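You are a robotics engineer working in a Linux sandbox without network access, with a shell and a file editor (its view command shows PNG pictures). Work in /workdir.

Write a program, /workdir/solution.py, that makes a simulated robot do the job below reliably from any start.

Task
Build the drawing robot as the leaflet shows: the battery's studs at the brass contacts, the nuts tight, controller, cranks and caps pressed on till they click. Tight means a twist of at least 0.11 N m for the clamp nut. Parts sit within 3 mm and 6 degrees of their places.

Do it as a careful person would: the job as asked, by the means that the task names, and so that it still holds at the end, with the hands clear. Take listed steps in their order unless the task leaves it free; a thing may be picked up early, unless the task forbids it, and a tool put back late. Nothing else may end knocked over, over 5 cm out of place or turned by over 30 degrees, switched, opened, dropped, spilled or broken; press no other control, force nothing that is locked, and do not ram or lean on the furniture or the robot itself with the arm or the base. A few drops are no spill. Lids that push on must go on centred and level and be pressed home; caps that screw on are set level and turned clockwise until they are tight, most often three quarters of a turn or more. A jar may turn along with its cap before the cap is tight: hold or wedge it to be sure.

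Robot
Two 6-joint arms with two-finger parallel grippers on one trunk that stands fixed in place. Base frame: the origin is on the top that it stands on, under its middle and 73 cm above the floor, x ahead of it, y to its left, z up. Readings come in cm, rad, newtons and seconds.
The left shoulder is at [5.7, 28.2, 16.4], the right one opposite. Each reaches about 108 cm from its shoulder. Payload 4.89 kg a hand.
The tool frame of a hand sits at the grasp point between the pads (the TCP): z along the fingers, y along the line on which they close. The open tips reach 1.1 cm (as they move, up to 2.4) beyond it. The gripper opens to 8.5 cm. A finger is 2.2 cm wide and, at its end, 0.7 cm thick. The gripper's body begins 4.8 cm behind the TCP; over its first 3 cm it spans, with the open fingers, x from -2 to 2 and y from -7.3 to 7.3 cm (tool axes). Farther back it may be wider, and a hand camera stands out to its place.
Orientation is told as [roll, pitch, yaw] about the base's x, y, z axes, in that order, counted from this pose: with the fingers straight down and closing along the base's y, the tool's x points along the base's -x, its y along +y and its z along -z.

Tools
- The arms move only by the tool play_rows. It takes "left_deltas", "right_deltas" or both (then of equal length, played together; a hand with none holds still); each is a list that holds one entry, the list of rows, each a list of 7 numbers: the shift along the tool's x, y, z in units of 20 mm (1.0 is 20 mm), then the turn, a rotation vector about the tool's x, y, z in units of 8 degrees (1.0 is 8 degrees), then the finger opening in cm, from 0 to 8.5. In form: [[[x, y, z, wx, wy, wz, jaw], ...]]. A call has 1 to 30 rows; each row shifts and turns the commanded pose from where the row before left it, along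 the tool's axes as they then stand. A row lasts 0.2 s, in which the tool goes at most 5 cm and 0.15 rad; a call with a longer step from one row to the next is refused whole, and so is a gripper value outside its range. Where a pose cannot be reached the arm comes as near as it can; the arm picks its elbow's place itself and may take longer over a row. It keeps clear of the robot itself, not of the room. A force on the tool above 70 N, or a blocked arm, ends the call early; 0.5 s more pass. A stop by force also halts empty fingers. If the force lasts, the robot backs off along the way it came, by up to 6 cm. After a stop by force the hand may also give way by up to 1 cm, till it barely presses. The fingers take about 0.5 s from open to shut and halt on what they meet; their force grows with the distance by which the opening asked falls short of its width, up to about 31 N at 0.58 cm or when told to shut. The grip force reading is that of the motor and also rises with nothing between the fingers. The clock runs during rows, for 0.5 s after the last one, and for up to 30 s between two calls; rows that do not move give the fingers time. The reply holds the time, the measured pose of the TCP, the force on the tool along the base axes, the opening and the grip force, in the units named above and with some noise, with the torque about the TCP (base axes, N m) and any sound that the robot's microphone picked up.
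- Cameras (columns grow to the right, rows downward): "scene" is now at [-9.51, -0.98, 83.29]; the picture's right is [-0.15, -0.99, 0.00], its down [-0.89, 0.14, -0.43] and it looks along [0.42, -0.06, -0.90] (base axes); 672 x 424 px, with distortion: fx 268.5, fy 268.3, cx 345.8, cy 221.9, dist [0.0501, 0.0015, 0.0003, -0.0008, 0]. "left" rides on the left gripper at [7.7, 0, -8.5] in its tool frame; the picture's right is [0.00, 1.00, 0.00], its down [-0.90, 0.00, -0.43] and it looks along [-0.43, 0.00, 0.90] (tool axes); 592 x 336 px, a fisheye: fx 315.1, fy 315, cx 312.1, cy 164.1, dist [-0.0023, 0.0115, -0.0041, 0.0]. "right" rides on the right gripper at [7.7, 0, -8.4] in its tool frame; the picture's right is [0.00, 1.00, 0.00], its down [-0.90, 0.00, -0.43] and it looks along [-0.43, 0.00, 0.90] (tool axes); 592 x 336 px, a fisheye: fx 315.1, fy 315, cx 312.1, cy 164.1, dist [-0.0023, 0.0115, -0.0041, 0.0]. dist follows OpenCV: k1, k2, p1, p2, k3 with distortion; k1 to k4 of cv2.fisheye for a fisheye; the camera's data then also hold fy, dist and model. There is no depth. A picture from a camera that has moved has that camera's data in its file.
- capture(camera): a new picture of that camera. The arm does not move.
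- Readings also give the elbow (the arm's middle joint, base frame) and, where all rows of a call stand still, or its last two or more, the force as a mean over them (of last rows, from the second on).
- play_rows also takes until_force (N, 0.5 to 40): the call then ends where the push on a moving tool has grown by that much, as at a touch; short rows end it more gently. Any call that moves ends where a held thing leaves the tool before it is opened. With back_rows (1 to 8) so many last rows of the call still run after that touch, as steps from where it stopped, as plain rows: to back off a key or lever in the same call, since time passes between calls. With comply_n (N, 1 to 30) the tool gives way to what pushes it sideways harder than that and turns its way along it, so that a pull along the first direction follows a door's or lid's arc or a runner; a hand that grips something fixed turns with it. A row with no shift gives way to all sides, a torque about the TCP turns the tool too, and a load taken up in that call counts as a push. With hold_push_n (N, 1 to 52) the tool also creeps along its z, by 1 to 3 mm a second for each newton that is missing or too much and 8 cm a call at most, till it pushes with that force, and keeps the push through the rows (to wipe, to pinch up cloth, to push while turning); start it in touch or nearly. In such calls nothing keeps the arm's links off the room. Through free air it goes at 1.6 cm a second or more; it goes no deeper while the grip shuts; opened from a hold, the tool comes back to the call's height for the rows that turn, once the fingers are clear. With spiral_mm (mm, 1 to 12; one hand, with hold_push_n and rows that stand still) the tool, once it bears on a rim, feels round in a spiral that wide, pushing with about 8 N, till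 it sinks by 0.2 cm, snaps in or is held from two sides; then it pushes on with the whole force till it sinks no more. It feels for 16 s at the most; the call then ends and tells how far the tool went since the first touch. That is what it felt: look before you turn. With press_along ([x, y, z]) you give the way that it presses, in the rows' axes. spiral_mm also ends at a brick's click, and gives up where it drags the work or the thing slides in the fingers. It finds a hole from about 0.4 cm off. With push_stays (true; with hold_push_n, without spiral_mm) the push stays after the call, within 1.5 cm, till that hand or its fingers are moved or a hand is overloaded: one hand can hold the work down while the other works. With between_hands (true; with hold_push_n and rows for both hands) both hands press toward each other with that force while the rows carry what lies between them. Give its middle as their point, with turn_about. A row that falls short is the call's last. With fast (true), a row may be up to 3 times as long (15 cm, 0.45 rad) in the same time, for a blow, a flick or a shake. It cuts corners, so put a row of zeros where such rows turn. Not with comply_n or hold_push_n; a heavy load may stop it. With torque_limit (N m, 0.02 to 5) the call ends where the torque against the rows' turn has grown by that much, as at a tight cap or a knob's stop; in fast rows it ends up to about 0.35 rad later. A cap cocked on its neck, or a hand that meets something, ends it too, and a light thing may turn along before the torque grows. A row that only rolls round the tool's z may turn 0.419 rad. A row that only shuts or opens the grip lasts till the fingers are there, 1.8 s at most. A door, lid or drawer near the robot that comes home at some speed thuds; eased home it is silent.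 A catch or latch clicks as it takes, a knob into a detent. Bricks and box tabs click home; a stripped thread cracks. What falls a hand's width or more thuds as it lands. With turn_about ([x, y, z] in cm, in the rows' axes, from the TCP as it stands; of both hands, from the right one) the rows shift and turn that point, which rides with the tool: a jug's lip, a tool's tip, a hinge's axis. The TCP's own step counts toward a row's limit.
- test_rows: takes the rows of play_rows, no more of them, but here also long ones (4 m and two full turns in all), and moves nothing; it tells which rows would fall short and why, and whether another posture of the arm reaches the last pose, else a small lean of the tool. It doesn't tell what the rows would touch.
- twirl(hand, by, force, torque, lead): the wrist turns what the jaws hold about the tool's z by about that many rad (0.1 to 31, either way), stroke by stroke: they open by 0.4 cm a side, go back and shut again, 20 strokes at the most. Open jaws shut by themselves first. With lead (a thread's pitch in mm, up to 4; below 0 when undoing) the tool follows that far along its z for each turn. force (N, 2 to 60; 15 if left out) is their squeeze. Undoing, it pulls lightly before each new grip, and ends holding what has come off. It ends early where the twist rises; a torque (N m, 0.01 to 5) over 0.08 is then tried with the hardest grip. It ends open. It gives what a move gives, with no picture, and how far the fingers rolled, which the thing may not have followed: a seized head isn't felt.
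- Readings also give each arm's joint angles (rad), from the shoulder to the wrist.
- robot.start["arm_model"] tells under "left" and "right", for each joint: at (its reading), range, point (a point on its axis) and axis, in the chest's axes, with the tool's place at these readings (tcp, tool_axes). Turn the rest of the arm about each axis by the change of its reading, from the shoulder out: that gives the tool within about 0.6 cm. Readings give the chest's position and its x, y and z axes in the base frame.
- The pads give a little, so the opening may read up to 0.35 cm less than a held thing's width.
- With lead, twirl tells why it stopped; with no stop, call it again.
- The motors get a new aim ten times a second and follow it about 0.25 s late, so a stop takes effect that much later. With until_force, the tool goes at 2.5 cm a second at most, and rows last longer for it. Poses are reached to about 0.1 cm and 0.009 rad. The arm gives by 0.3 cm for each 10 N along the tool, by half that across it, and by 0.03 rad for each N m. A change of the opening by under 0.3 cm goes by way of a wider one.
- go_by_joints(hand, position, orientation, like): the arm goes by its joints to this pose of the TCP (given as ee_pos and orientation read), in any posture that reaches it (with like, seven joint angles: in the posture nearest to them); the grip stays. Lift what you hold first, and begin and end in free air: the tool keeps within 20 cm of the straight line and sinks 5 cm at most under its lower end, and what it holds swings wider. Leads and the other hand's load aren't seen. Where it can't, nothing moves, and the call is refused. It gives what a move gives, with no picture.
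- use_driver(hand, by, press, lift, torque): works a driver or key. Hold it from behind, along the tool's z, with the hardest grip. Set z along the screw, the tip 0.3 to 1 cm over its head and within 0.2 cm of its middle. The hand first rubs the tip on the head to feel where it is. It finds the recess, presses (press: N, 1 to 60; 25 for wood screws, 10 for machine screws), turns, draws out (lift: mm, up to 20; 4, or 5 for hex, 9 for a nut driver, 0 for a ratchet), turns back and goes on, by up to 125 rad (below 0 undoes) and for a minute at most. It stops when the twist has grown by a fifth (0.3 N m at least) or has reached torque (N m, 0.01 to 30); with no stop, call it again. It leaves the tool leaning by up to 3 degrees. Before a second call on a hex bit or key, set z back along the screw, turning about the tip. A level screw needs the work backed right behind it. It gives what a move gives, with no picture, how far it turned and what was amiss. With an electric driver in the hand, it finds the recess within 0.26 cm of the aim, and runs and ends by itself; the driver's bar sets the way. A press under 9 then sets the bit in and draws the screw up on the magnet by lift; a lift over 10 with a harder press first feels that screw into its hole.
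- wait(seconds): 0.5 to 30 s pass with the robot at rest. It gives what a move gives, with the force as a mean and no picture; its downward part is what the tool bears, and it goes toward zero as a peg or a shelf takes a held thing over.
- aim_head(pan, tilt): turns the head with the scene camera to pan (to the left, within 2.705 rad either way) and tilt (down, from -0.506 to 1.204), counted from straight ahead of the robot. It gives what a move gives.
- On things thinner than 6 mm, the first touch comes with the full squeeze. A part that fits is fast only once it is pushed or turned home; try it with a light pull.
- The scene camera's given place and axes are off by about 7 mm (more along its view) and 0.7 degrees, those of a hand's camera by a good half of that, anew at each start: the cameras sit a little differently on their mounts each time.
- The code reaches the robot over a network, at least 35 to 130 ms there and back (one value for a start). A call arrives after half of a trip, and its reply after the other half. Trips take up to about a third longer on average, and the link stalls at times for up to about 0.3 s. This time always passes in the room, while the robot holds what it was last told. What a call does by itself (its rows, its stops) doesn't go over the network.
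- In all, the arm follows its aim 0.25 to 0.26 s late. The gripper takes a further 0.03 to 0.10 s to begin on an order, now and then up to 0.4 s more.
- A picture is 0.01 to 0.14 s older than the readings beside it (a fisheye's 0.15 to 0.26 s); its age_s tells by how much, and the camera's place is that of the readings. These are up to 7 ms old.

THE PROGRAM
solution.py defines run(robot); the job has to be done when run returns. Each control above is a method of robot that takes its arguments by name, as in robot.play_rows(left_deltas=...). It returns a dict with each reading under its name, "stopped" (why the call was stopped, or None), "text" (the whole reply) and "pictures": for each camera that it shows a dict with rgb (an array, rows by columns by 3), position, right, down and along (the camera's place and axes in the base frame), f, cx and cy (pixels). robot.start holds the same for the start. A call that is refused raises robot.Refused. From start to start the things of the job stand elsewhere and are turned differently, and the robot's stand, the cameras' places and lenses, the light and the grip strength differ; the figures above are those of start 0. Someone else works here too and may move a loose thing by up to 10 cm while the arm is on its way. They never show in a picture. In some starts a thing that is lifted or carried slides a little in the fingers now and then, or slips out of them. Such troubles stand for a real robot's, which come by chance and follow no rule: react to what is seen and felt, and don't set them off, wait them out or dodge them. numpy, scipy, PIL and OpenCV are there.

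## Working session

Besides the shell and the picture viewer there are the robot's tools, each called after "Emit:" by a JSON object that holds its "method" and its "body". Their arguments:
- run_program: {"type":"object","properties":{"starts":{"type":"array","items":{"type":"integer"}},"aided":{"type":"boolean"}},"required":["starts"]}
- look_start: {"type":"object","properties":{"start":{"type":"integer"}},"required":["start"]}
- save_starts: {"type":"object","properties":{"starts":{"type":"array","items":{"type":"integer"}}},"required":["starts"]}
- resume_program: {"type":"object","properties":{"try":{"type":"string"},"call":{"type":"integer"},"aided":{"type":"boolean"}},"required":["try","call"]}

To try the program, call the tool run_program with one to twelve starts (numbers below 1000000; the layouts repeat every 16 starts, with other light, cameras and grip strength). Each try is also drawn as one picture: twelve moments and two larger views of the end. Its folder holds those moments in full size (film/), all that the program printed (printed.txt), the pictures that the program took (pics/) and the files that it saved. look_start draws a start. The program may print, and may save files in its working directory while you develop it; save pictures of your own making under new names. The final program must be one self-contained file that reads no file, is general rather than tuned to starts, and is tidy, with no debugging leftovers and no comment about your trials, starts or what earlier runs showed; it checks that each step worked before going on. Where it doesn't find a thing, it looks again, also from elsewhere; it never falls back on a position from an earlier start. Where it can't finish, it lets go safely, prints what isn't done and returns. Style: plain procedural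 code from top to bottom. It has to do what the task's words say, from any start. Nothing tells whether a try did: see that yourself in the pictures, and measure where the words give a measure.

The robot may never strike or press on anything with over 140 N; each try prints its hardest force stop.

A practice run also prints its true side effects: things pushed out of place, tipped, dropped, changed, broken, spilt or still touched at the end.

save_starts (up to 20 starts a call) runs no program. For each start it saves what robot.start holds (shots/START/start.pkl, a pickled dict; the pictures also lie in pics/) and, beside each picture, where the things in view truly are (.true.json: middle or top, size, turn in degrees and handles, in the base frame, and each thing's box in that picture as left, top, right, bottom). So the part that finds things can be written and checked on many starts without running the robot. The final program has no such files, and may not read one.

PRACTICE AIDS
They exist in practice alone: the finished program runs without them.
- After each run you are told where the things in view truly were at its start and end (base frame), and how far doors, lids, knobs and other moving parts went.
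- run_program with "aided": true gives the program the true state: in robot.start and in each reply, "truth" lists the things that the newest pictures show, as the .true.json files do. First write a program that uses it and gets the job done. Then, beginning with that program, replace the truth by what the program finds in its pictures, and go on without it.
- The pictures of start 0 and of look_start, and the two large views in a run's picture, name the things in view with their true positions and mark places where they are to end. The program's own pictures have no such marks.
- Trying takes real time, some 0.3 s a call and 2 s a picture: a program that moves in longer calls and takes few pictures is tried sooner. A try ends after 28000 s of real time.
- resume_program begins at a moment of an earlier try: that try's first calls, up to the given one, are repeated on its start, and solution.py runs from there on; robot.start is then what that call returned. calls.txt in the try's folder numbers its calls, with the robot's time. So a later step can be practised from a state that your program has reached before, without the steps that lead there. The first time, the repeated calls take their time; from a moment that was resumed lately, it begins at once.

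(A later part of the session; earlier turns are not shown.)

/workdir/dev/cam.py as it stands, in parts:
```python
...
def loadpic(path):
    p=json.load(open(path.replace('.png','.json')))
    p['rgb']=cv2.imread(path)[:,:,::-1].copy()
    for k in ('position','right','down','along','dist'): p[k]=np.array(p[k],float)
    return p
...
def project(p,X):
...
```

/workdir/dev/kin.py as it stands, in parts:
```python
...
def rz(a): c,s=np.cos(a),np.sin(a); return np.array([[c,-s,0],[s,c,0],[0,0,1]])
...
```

```bash
cd /workdir; ls runs runs/007_start1; cut -c1-170 runs/007_start1/printed.txt | head -80; grep -h -E "skip|NO PATH" runs/007*/printed.txt
```

```text
runs:
002_start1
004_start3
005_start3
006_start0
006_start1
006_start3
007_start0
007_start1
007_start3

runs/007_start1:
calls.txt
film
film.png
log.json
pics
printed.txt
solution.py
2.4 right n 9 cmd [ 32.454 -49.951  42.238] err [-0.064 -0.039 -0.088] [ 0.004 -0.001  0.007] F [-1.4, -0.2, 0.0] jaw 8.51 0.1 
plate -140 72 24.0 mode 0
8.1 left n 25 cmd [37.988 -2.548 14.904] err [ 0.002 -0.042  0.086] [-0.002  0.002 -0.003] F [0.3, 0.5, 0.4] jaw 8.51 0.1 
plate -70 72 24.0 mode 1
10.8 left n 10 cmd [37.471 -1.686 14.904] err [-0.031 -0.034  0.026] [-0.002 -0.004  0.001] F [-0.3, -0.2, 1.1] jaw 8.51 0.0 
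plate 0 72 24.0 mode 2
13.6 left n 11 cmd [36.484 -1.877 14.904] err [ 0.016 -0.043  0.086] [ 0.003 -0.003  0.   ] F [0.0, 0.2, 0.2] jaw 8.51 0.0 
plate 70 72 24.0 mode 3
16.7 left n 12 cmd [36.326 -2.869 14.904] err [-0.016 -0.001 -0.004] [ 0.    -0.     0.001] F [0.1, -0.6, 0.0] jaw 8.51 0.1 
plate 140 72 24.0 mode 0
19.6 left n 11 cmd [37.205 -3.357 14.904] err [-0.015 -0.053  0.056] [ 0.002  0.001 -0.006] F [0.4, 0.4, 0.5] jaw 8.51 0.1 
header -135 42 13.0 mode 1
26.3 left n 37 cmd [44.606 -3.223 11.459] err [-0.056 -0.067  0.091] [-0.003  0.003 -0.006] F [0.2, 0.5, -0.4] jaw 8.51 0.0 
28.3 left n 37 cmd [45.592 -3.205  5.81 ] err [-0.052 -0.085  0.23 ] [0.002 0.004 0.   ] F [0.2, 0.2, 0.0] jaw 8.51 0.0 
header -90 88 15.0 mode 2
31.8 left n 14 cmd [44.105 -5.469  6.132] err [-0.025 -0.041  0.098] [-0.002 -0.    -0.   ] F [-0.4, -0.1, 0.7] jaw 8.51 0.1 
header -45 42 13.0 mode 3
35.5 left n 15 cmd [46.318 -3.907  5.81 ] err [-0.028 -0.003  0.06 ] [ 0.001  0.    -0.005] F [-0.5, -0.4, 0.1] jaw 8.51 0.2 
header 0 65 13.5 mode 0
38.8 left n 13 cmd [47.697 -4.538  5.681] err [-0.017  0.078  0.069] [-0.002 -0.005  0.001] F [0.7, 0.6, 0.3] jaw 8.51 0.1 
header 45 42 13.0 mode 1
41.9 left n 12 cmd [47.02  -3.181  5.81 ] err [-0.02  -0.199  0.05 ] [-0.001  0.003 -0.   ] F [-0.1, -0.4, -0.5] jaw 8.51 0.1 
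header 135 42 13.0 mode 2
46.0 left n 17 cmd [46.294 -2.479  5.81 ] err [ 0.016 -0.161  0.02 ] [ 0.001 -0.002 -0.002] F [0.1, 1.3, 0.4] jaw 8.51 0.0 
holder 135 42 13.0 mode 3
48.6 left n 10 cmd [35.688  6.713  5.81 ] err [ 0.072 -0.023  0.09 ] [ 0.001 -0.002 -0.002] F [0.6, -0.1, 0.4] jaw 8.51 0.0 
holder 45 42 13.0 mode 0
52.7 left n 17 cmd [36.414  6.011  5.81 ] err [-0.054 -0.051  0.05 ] [ 0.004 -0.001  0.001] F [-0.2, 0.0, 0.0] jaw 8.51 0.1 
holder 0 65 13.5 mode 1
55.8 left n 12 cmd [37.09   4.654  5.681] err [-0.04   0.046 -0.091] [-0.001 -0.001  0.001] F [0.8, 0.5, 0.5] jaw 8.51 0.2 
holder -45 42 13.0 mode 2
59.1 left n 13 cmd [35.712  5.285  5.81 ] err [ 0.078 -0.025  0.03 ] [-0.004 -0.004 -0.001] F [0.4, 0.1, 0.1] jaw 8.51 0.1 
holder -90 88 15.0 mode 3
62.8 left n 15 cmd [33.498  3.723  6.132] err [ 0.052 -0.003  0.058] [-0.004 -0.002 -0.001] F [0.0, 0.1, 0.4] jaw 8.51 0.1 
holder -135 42 13.0 mode 0
66.3 left n 14 cmd [34.986  5.987  5.81 ] err [-0.146 -0.037  0.03 ] [ 0.002 -0.    -0.002] F [0.3, -0.5, 0.0] jaw 8.51 0.1 
postR -135 42 12.0 mode 1
68.4 left n 7 cmd [25.758 -3.924  7.141] err [ 0.082 -0.206  0.279] [ 0.004 -0.    -0.003] F [-0.6, -0.1, -0.3] jaw 8.51 0.0 
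postR -90 88 13.0 mode 2
71.7 left n 13 cmd [24.964 -6.227  6.133] err [-0.024  0.037  0.037] [0.002 0.    0.001] F [-0.2, -0.2, 1.1] jaw 8.51 0.0 
postR -45 42 11.0 mode 3
75.1 left n 14 cmd [27.251 -6.1    6.471] err [ 0.019  0.03  -0.031] [ 0.003  0.    -0.003] F [0.5, 0.6, -0.3] jaw 8.51 0.1 
postR 0 65 11.0 mode 0
78.2 left n 12 cmd [29.364 -5.98   5.415] err [ 0.076 -0.01   0.095] [-0.001 -0.001 -0.001] F [-0.5, 0.1, 0.2] jaw 8.51 0.2 
postR 45 42 11.0 mode 1
81.1 left n 11 cmd [29.414 -3.864  6.471] err [-0.254 -0.026  0.059] [-0.003 -0.004  0.003] F [0.1, 0.0, 0.1] jaw 8.51 0.2 
postR 135 42 12.5 mode 2
84.8 left n 15 cmd [27.196 -2.815  7.475] err [-0.006 -0.085  0.115] [-0.001 -0.003 -0.004] F [1.0, 0.6, 0.1] jaw 8.51 0.1 
frames 135 42 20.5 mode 3
87.1 left n 8 cmd [ 32.245 -12.295  10.828] err [ 0.005 -0.025  0.072] [-0.001 -0.003 -0.006] F [0.0, 0.3, 0.0] jaw 8.51 0.0 
frames 45 42 20.5 mode 0
90.8 left n 15 cmd [27.305 -7.517 10.828] err [-0.015 -0.023  0.052] [ 0.    -0.001 -0.001] F [0.3, 0.6, -0.5] jaw 8.51 0.1 
frames 0 65 13.5 mode 1
93.7 left n 11 cmd [33.555 -8.781  5.681] err [-0.125  0.091  0.119] [-0.004 -0.002 -0.003] F [0.0, -0.2, 0.2] jaw 8.51 0.0 
frames -45 42 20.5 mode 2
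96.8 left n 12 cmd [32.083 -2.577 10.828] err [0.007 0.057 0.022] [ 0.003 -0.006 -0.002] F [-0.2, 0.8, -0.2] jaw 8.51 0.1 
frames -90 88 20.0 mode 3
99.9 left n 12 cmd [30.084 -9.586 11.129] err [-0.054  0.066  0.001] [-0.001  0.004  0.001] F [0.0, -0.5, -0.8] jaw 8.51 0.1 
frames -135 42 20.5 mode 0
102.8 left n 11 cmd [37.023 -7.355 10.828] err [-0.053  0.045  0.032] [-0.002  0.002 -0.005] F [-0.2, -1.7, 0.1] jaw 8.51 0.0 
postL -135 42 11.0 mode 1
104.5 left n 5 cmd [ 33.5   -12.422   6.471] err [-0.19   0.052  0.089] [-0.     0.002 -0.004] F [0.1, 0.9, 0.1] jaw 8.51 0.2 
postL -90 88 13.0 mode 2
107.8 left n 13 cmd [ 33.45  -14.712   6.133] err [-0.14  -0.058  0.097] [-0.004  0.004 -0.001] F [-0.4, -0.1, -0.8] jaw 8.51 0.0 
postL -45 42 11.5 mode 3
111.2 left n 14 cmd [ 35.73  -14.214   6.806] err [-0.04   0.024  0.094] [-0.002  0.004 -0.   ] F [0.3, 0.0, -0.3] jaw 8.51 0.1 
postL 0 65 11.0 mode 0
114.3 left n 12 cmd [ 37.85  -14.465   5.415] err [-0.01   0.115  0.005] [ 0.001 -0.001 -0.004] F [0.1, -1.4, 0.2] jaw 8.51 0.0 
postL 45 42 12.5 mode 1
117.2 left n 11 cmd [ 36.785 -12.367   7.475] err [-0.095  0.067  0.035] [-0.     0.001 -0.003] F [0.7, -0.2, 0.2] jaw 8.51 0.1 
postL 135 42 11.0 mode 2
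120.9 left n 15 cmd [ 35.663 -10.186   6.471] err [ 0.047 -0.134 -0.061] [ 0.002 -0.002 -0.003] F [-0.2, -0.1, -0.6] jaw 8.51 0.2 
skip pen 0
NO PATH [52.012 23.139  6.231]
skip olink -135
skip olink 0
NO PATH [53.753 26.167  5.879]
NO PATH [46.355 26.674  6.231]
skip bar 135
skip blink 45
skip bnut -135
NO PATH [21.942  1.09   8.783]
```

```bash
cd /workdir; cut -c1-170 runs/007_start3/printed.txt | head -22; cd dev; cat > ld.py <<'EOF'
from cam import *
import glob,os
def loadrun(d):
    log=json.load(open(d+'/log.json')); fs=[f for f in sorted(glob.glob(d+'/pics/*.png')) if not os.path.basename(f).startswith('000')]
    fs.sort(key=lambda f:int(os.path.basename(f).split('_')[0]))
    out=[]
    for l,f in zip(log,fs):
        p=loadpic(f); p['tag']=l['tag']; p['log']=l; p['file']=f; out.append(p)
        assert np.allclose(p['position'],l['pos'],atol=0.02)
    return out
def sheet(ims,n,fn='/tmp/a.png'):
    ims=list(ims)
    while len(ims)%n: ims.append(np.zeros_like(ims[0]))
    cv2.imwrite(fn,np.vstack([np.hstack(ims[i:i+n]) for i in range(0,len(ims),n)])[:,:,::-1])
EOF
python3 -c "
from ld import *
P=loadrun('../runs/007_start1')
print([p['tag'] for p in P])
sheet([p['rgb'] for p in P[1:5]]+[P[15]['rgb'],P[9]['rgb']],2)
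print(P[3]['log']['reading'])
"
```

```text
2.4 left n 9 cmd [32.454 49.951 42.238] err [ 0.046 -0.071 -0.018] [-0.007 -0.001 -0.003] F [0.4, -0.9, 0.2] jaw 8.48 0.0 
bar -135 42 14.0 mode 0
6.3 right n 16 cmd [ 30.066 -24.383   5.879] err [ 0.054 -0.097  0.131] [-0.002 -0.002  0.004] F [0.7, 0.9, -0.4] jaw 8.52 0.0 
bar -45 42 21.0 mode 1
9.5 right n 15 cmd [ 24.837 -24.21   10.563] err [ 0.283 -0.     0.467] [-0.001 -0.002 -0.09 ] F [0.2, -0.3, 0.3] jaw 8.52 0.0 
bar 0 88 15.5 mode 2
12.8 right n 13 cmd [ 32.376 -22.274   6.031] err [ 0.524 -0.666  0.429] [-0.002 -0.    -0.088] F [0.0, 0.4, -0.2] jaw 8.52 0.1 
bar 45 42 14.0 mode 3
16.4 right n 15 cmd [ 30.063 -24.442   5.879] err [ 0.267 -0.568  0.431] [-0.003  0.    -0.09 ] F [0.7, -0.2, -0.7] jaw 8.52 0.1 
skip bar 135
battery 135 42 13.5 mode 1
20.3 right n 16 cmd [ 23.712 -19.803   5.944] err [0.708 0.123 0.506] [-0.001  0.002 -0.088] F [0.1, 0.5, 0.4] jaw 8.52 0.1 
battery 45 42 14.0 mode 2
23.9 right n 16 cmd [ 24.053 -19.845   6.279] err [ 0.697 -0.035  1.981] [-0.     0.002 -0.089] F [-0.5, -0.3, 0.8] jaw 8.52 0.1 
battery 0 88 15.0 mode 3
27.4 right n 14 cmd [ 26.378 -17.666   5.932] err [ 0.882 -0.144  1.918] [-0.001  0.001 -0.091] F [0.4, 0.5, 0.0] jaw 8.52 0.1 
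battery -45 42 15.0 mode 0
30.6 right n 13 cmd [ 23.282 -19.786   6.948] err [0.698 0.106 1.962] [ 0.     0.    -0.088] F [1.1, -0.2, 0.4] jaw 8.52 0.0 
battery -135 42 13.5 mode 1
34.4 right n 15 cmd [ 24.041 -20.158   5.944] err [ 0.679 -0.092  1.916] [-0.001  0.002 -0.091] F [-0.2, -0.6, -0.5] jaw 8.52 0.0 
ctrl -135 42 13.5 mode 2
36.9 right n 9 cmd [ 34.294 -13.441   5.844] err [ 1.286 -0.929  1.946] [-0.001  0.002 -0.091] F [-0.7, 0.0, 0.2] jaw 8.52 0.1 
['parked', 'plate -140 72', 'plate -70 72', 'plate 0 72', 'plate 70 72', 'plate 140 72', 'header -135 42', 'header -90 88', 'header -45 42', 'header 0 65', 'header 45 42', 'header 135 42', 'holder 135 42', 'holder 45 42', 'holder 0 65', 'holder -45 42', 'holder -90 88', 'holder -135 42', 'postR -135 42', 'postR -90 88', 'postR -45 42', 'postR 0 65', 'postR 45 42', 'postR 135 42', 'frames 135 42', 'frames 45 42', 'frames 0 65', 'frames -45 42', 'frames -90 88', 'frames -135 42', 'postL -135 42', 'postL -90 88', 'postL -45 42', 'postL 0 65', 'postL 45 42', 'postL 135 42']
{'stopped': None, 'time_s': 13.6, 'left_ee_pos': [36.5, -1.92, 14.99], 'left_orientation': [0.004, 0.129, -0.768], 'left_contact_force': [0.0, 0.2, 0.2], 'left_wrist_torque': [0.01, -0.02, -0.04], 'left_opening': 8.51, 'left_grip_force': 0.0, 'left_joint angles': [0.716, 0.234, 0.0, 1.798, 1.904, 1.581, -0.052], 'left_elbow': [13.27, 35.01, 57.55], 'right_ee_pos': [32.4, -49.99, 42.14], 'right_orientation': [-1.129, -0.761, 0.023], 'right_contact_force': [-0.2, 0.1, 0.0], 'right_wrist_torque': [0.02, 0.02, 0.0], 'right_opening': 8.51, 'right_grip_force': 0.1, 'right_joint angles': [0.017, -0.682, 0.0, 2.426, 2.513, 2.697, -0.01], 'right_elbow': [-20.77, -41.76, 49.56], "left joints allow a turn about the tool's z of": [2.967, -2.967], 'chest position':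 [0.01, 0.02, 16.41], 'chest axes': [[1.0, 0.0, 0.0], [0.0, 1.0, 0.0], [0.0, 0.0, 1.0]], 'head pan, tilt': [-0.063, 1.114]}
```

View /tmp/a.png

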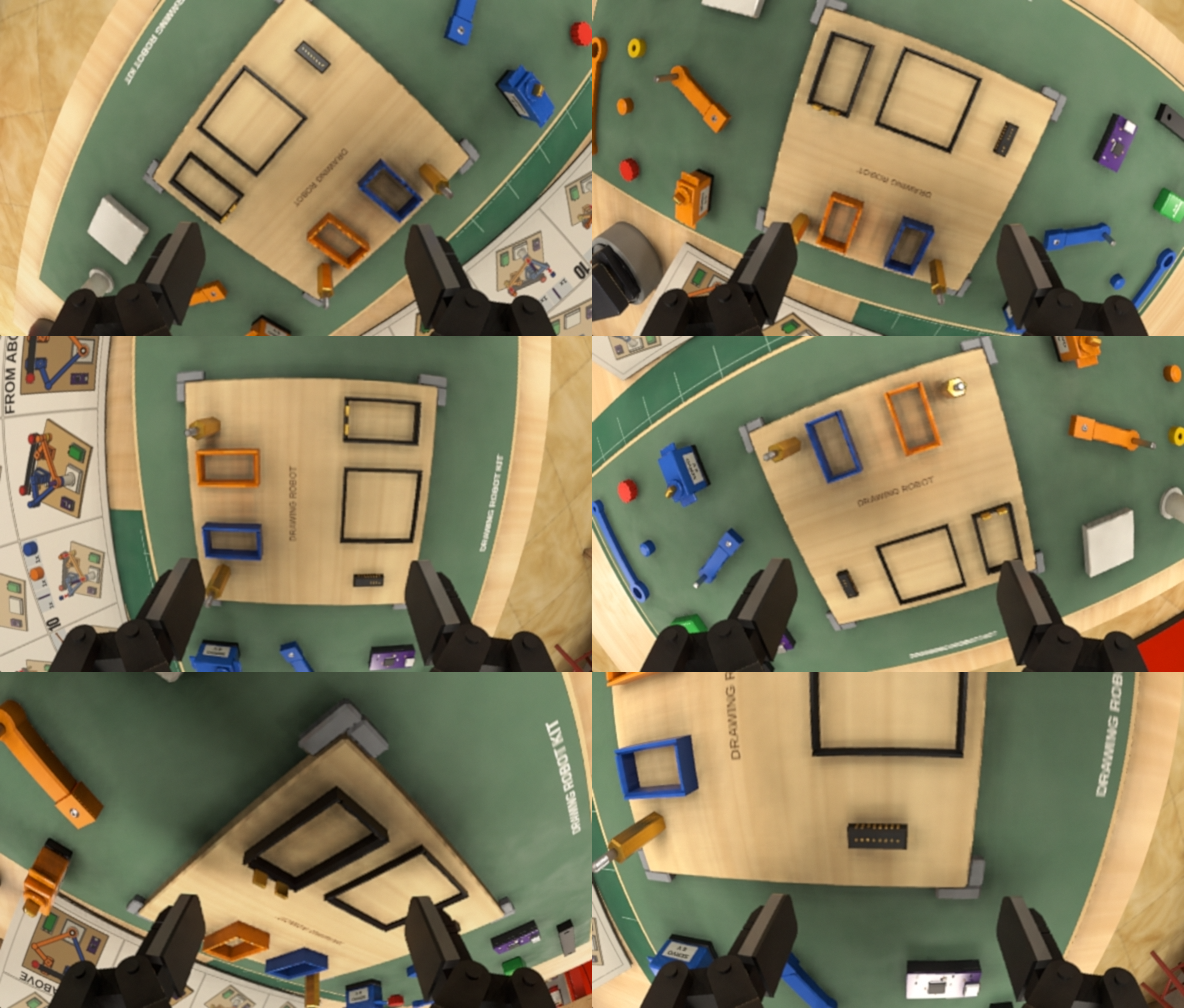

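```bash
cd /workdir/dev; cat >> ld.py <<'EOF'
from kin import rz
LAY={'A':((26.5+6.364,4.6-6.364,0),45),'B':((33.57+6.364,11.67-6.364,0),45),'C':((30.75+6.364,-8.85+6.364,0),135)}
def lay(s): 
    l='C' if s%16==1 else 'B' if s%16 in (3,7,9,11,13) else 'A'
    return np.array(LAY[l][0]),rz(np.radians(LAY[l][1]))
PARTS={'bservo':(-16.55,9,3.3),'blink':(-34.5,5,1.4),'oservo':(16.55,9,3.3),'olink':(34.5,5,1.4),'bar':(-28,-14,1.4),'spacer':(27.5,-2,1.4),'tile':(17.5,-10,1.5),'carriage':(26.5,-9,3.9),'pen':(33.5,-9,5.6),'battery':(-29,-6.5,1.8),'ctrl':(-17,-9,1.7),'bnut':(-26.5,10.5,1.6),'onut':(26.5,10.5,1.6),'bcrank':(-18.3,.5,2.3),'ocrank':(18.3,.5,2.8),'bcap':(-28,4,1.6),'ocap':(28,4,1.6),
 'postL':(-6.3,7.7,5),'postR':(6.3,7.7,5),'header':(-7,-6.5,2),'holder':(7,-5,2),'frames':(0,7,2)}
def crop(p,X,w,h,z,flip=True):
    u,v=project(p,X); M=np.array([[1/z,0,u-w/2/z],[0,1/z,v-h/2/z]])
    im=cv2.warpAffine(np.ascontiguousarray(p['rgb']),M,(w,h),flags=cv2.INTER_CUBIC|cv2.WARP_INVERSE_MAP)
    return im[::-1,::-1] if flip else im
def show(items,w,h,z,n,fn='/tmp/a.png'):
    ims=[]
    for run,s,name in items:
        O,K=lay(s)
        for p in loadrun(run):
            if p['tag'].split()[0]==name: ims.append(crop(p,O+K@PARTS[name],w,h,z))
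    sheet(ims,n,fn)
EOF
python3 -c "
from ld import *
A=('../runs/007_start0',0);B=('../runs/007_start3',3);C=('../runs/007_start1',1)
show([A+('oservo',),A+('ocrank',),A+('carriage',),B+('ctrl',)],360,400,2.2,5)
show([B+('battery',),A+('onut',),A+('spacer',),A+('ocap',),B+('bcap',)],360,300,2.8,5,'/tmp/b.png')
"
```

```text
(no output)
```

View /tmp/a.png

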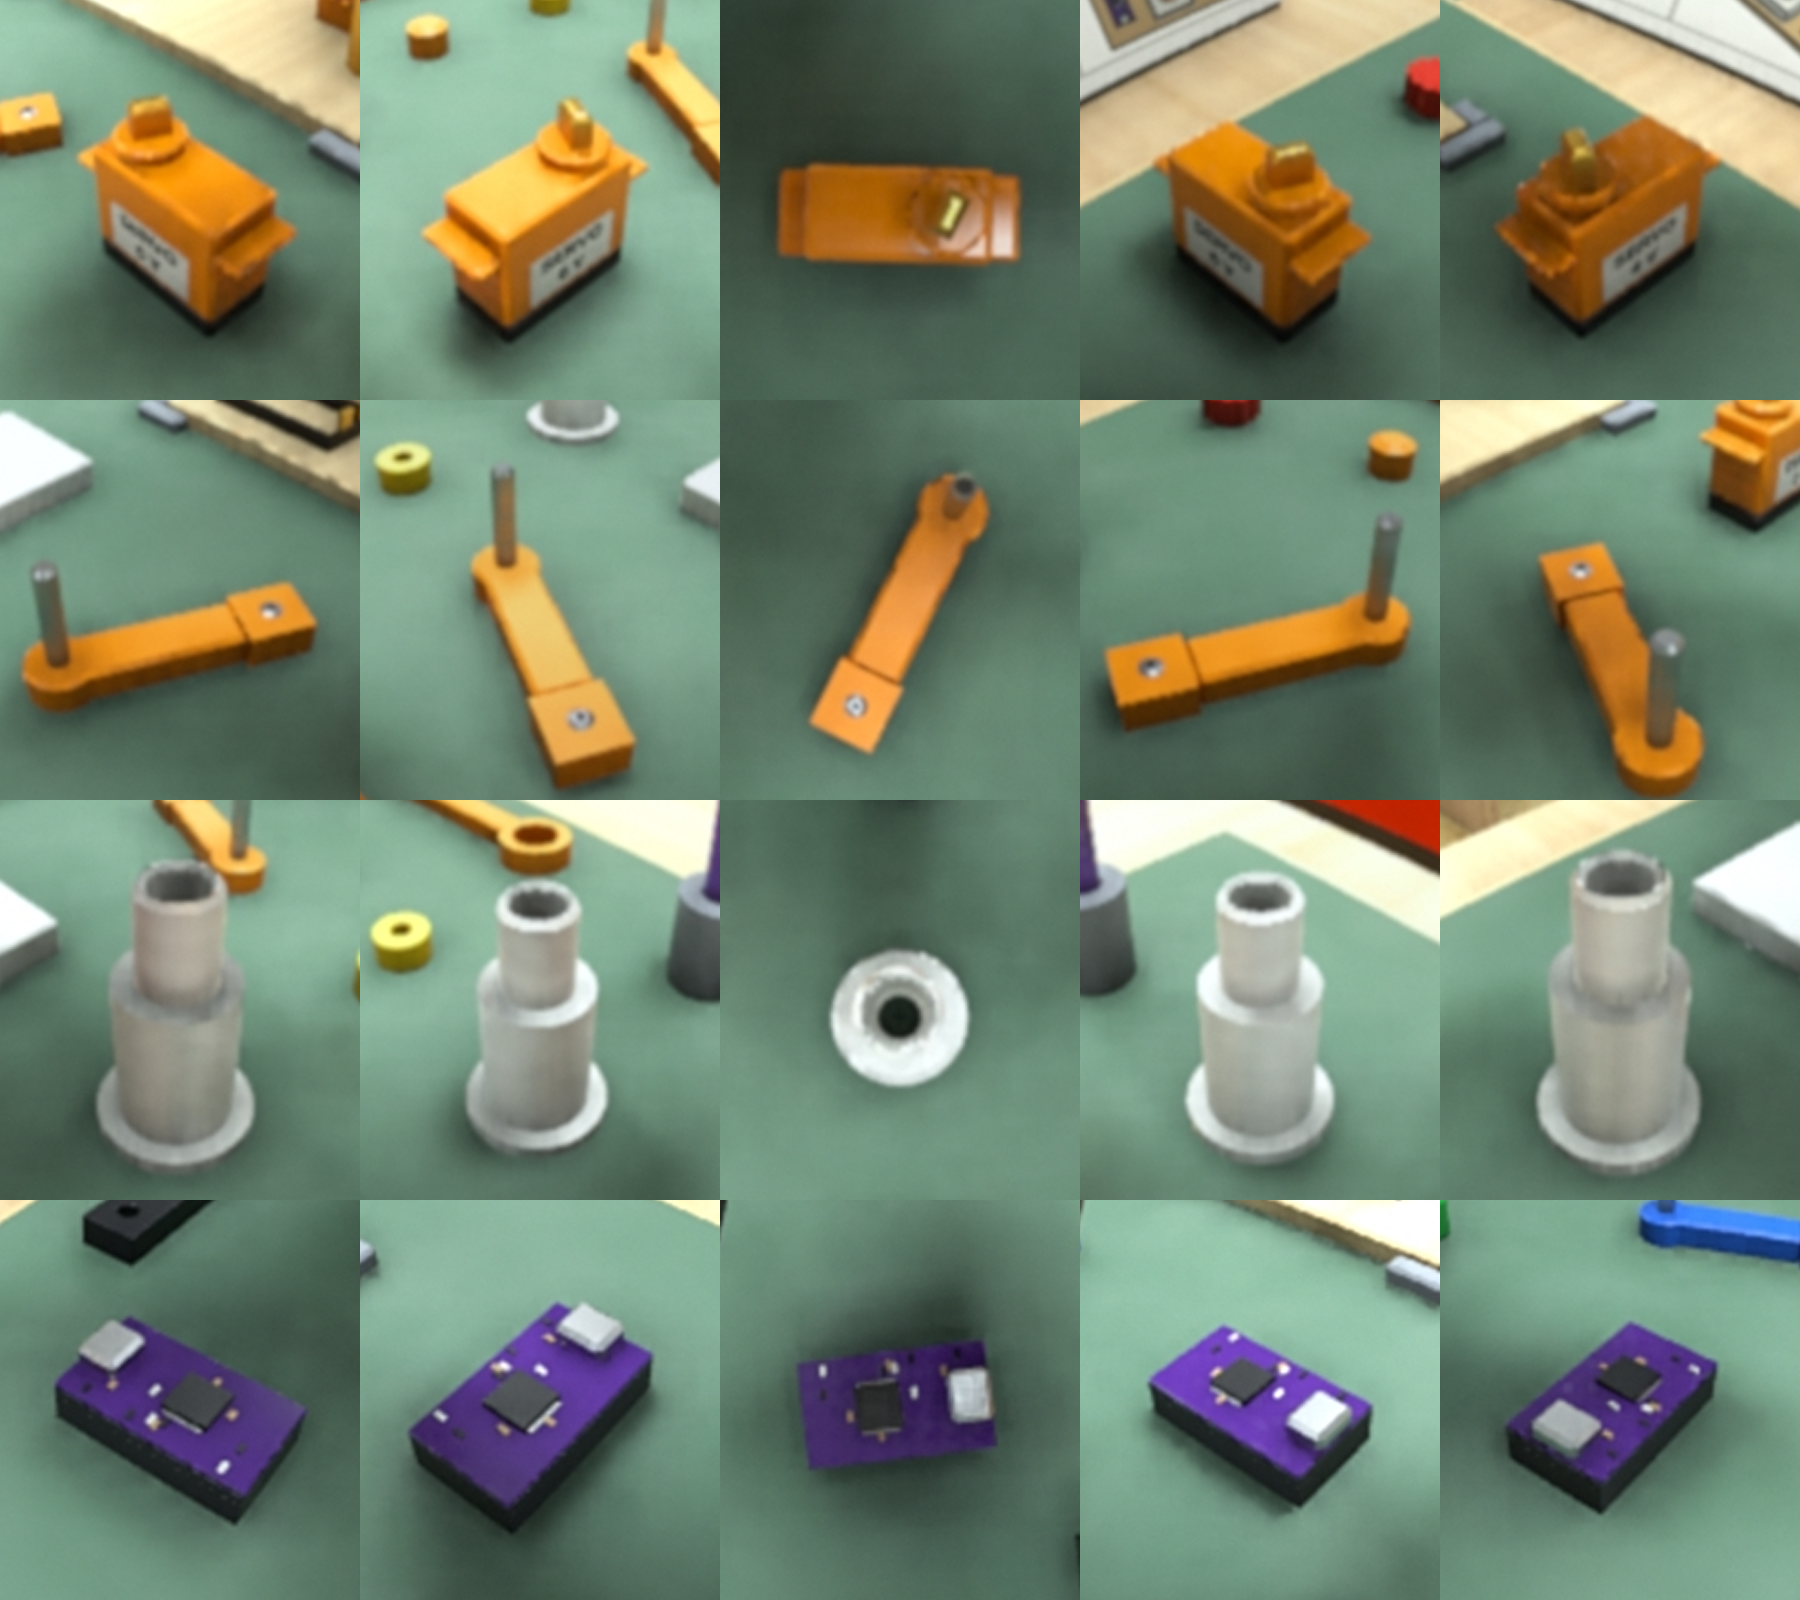

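View /tmp/b.png

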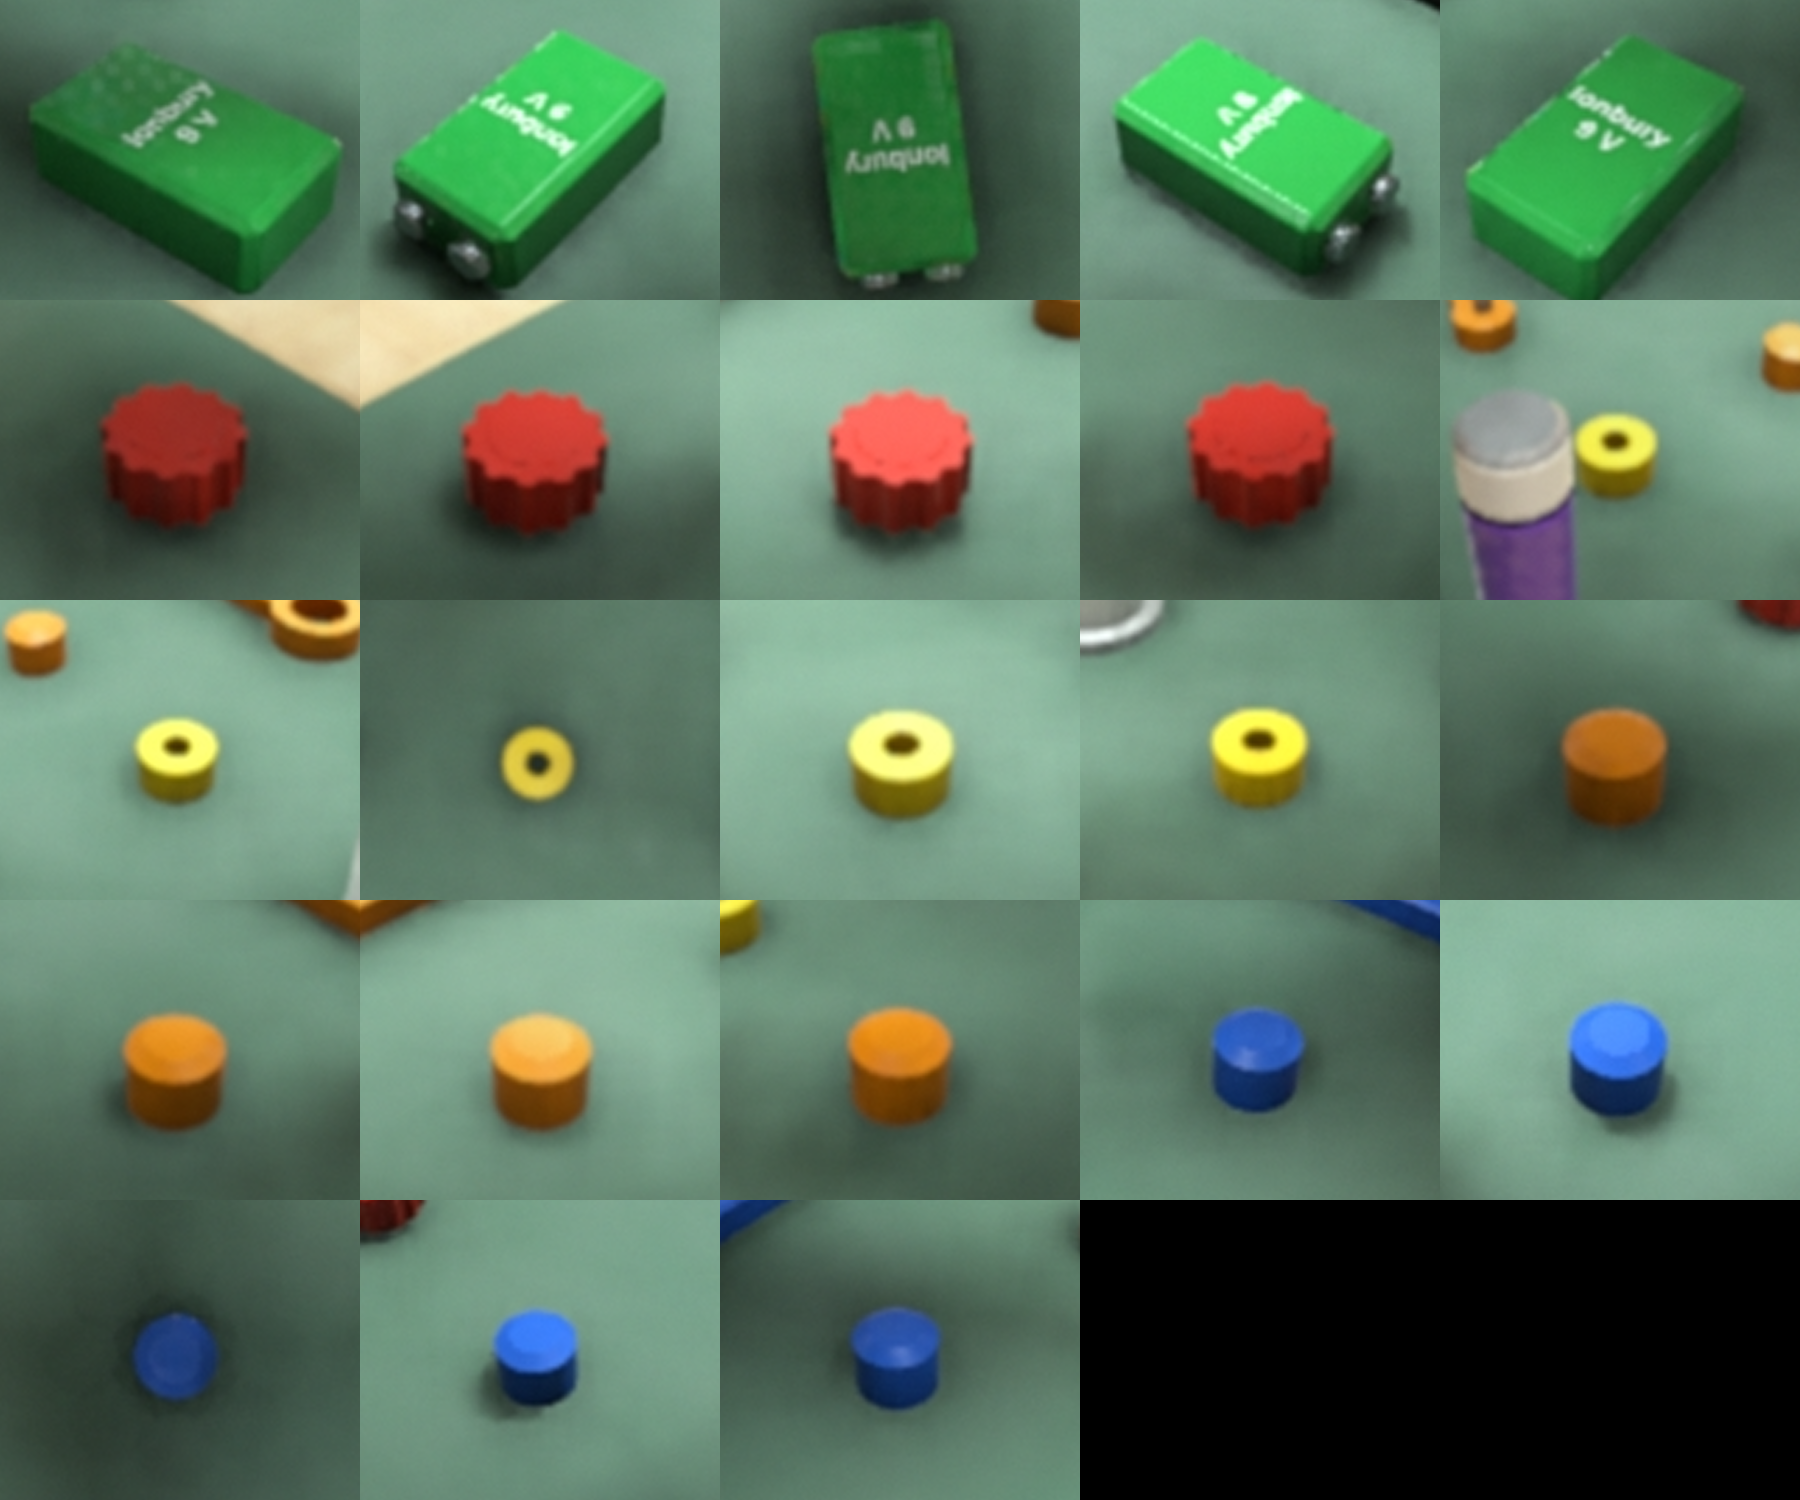

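```bash
cd /workdir/dev; python3 -c "
from ld import *
A=('../runs/007_start0',0);B=('../runs/007_start3',3);C=('../runs/007_start1',1)
def items(L,w,h,z):
    out=[]
    for (run,s),name,idx in L:
        O,K=lay(s); P=[p for p in loadrun(run) if p['tag'].split()[0]==name]
        out+=[crop(P[i],O+K@PARTS[name],w,h,z) for i in idx]
    return out
sheet(items([(B,'bar',[0,2,3]),(B,'blink',[0,1,2])],600,420,1.7),3)
sheet(items([(A,'pen',[0,1]),(C,'postR',[0,2,1]),(C,'header',[0,1,3]),(C,'holder',[1,3])],360,420,2.0),5,'/tmp/b.png')
"
```

```text
(no output)
```

View /tmp/a.png

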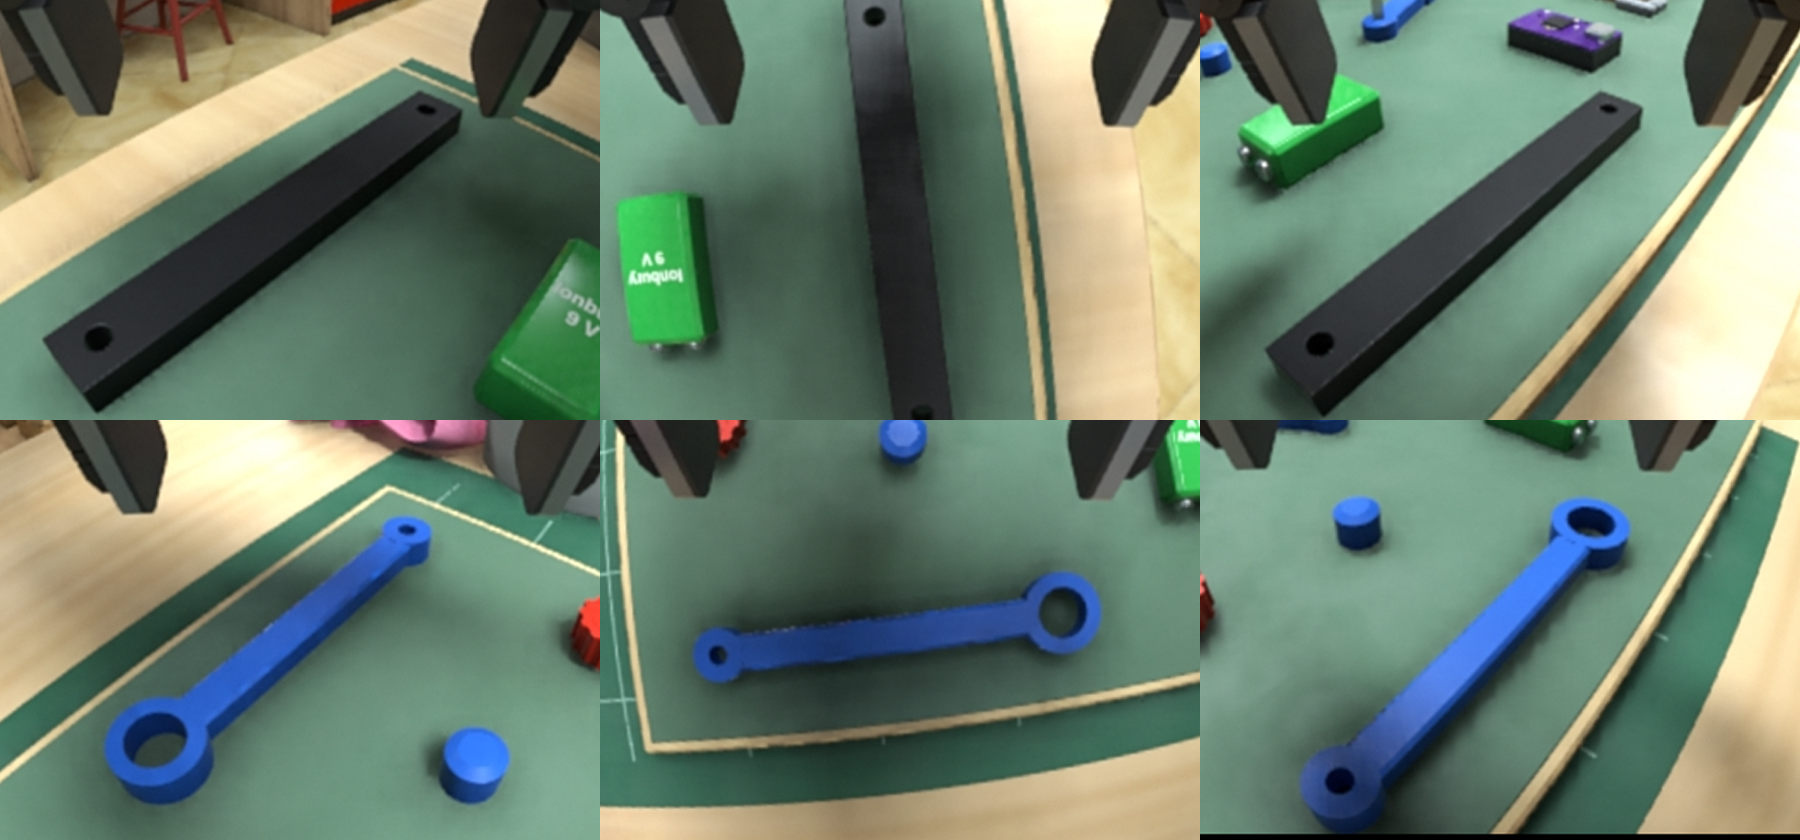

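View /tmp/b.png

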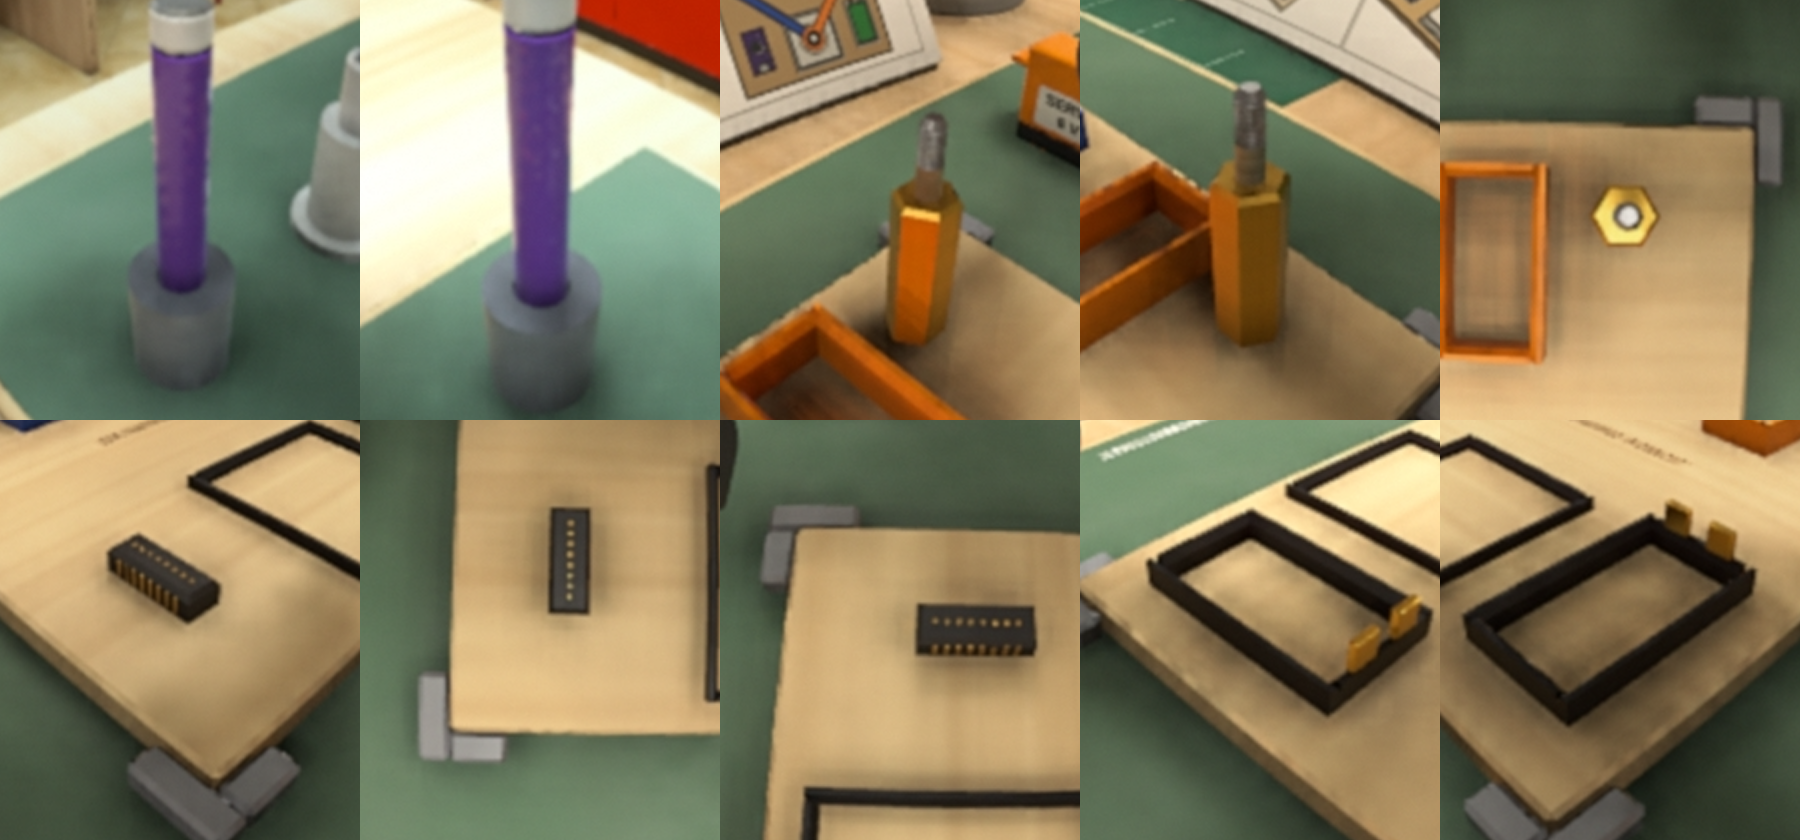

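```bash
cd /workdir/dev; cat > t7.py <<'EOF'
from ld import *
def rect(p,O,K,z,c,half,res,grid=1):
    g=np.arange(-half,half,res); U,V=np.meshgrid(c[0]+g,c[1]-g)
    uv=project(p,O+np.stack([U,V,np.full_like(U,z)],-1)@K.T).astype(np.float32)
    im=cv2.remap(np.ascontiguousarray(p['rgb']),uv[...,0],uv[...,1],cv2.INTER_CUBIC)
    for k in range(int(np.ceil(c[0]-half)),int(c[0]+half)+1):
        x=int((k-c[0]+half)/res); cv2.putText(im,str(k),(x-6,12),0,0.4,(255,0,0))
        for j in range(int(np.ceil(c[1]-half)),int(c[1]+half)+1):
            y=int((c[1]+half-j)/res); cv2.circle(im,(x,y),1,(255,0,0),-1); cv2.putText(im,str(j),(2,y+4),0,0.4,(255,0,0))
    return im
if __name__=='__main__':
    P=loadrun('../runs/007_start1');O,K=lay(1)
    sheet([rect(P[i],O,K,1.8,(0,0),12,0.03) for i in (1,3)],2)
EOF
python3 t7.py; grep -h "plotter base" ../runs/007_start1/*.txt | head -1 | cut -c1-200; grep -l "plotter base" ../runs/007*/pics/* | head
```

```text
(no output)
```

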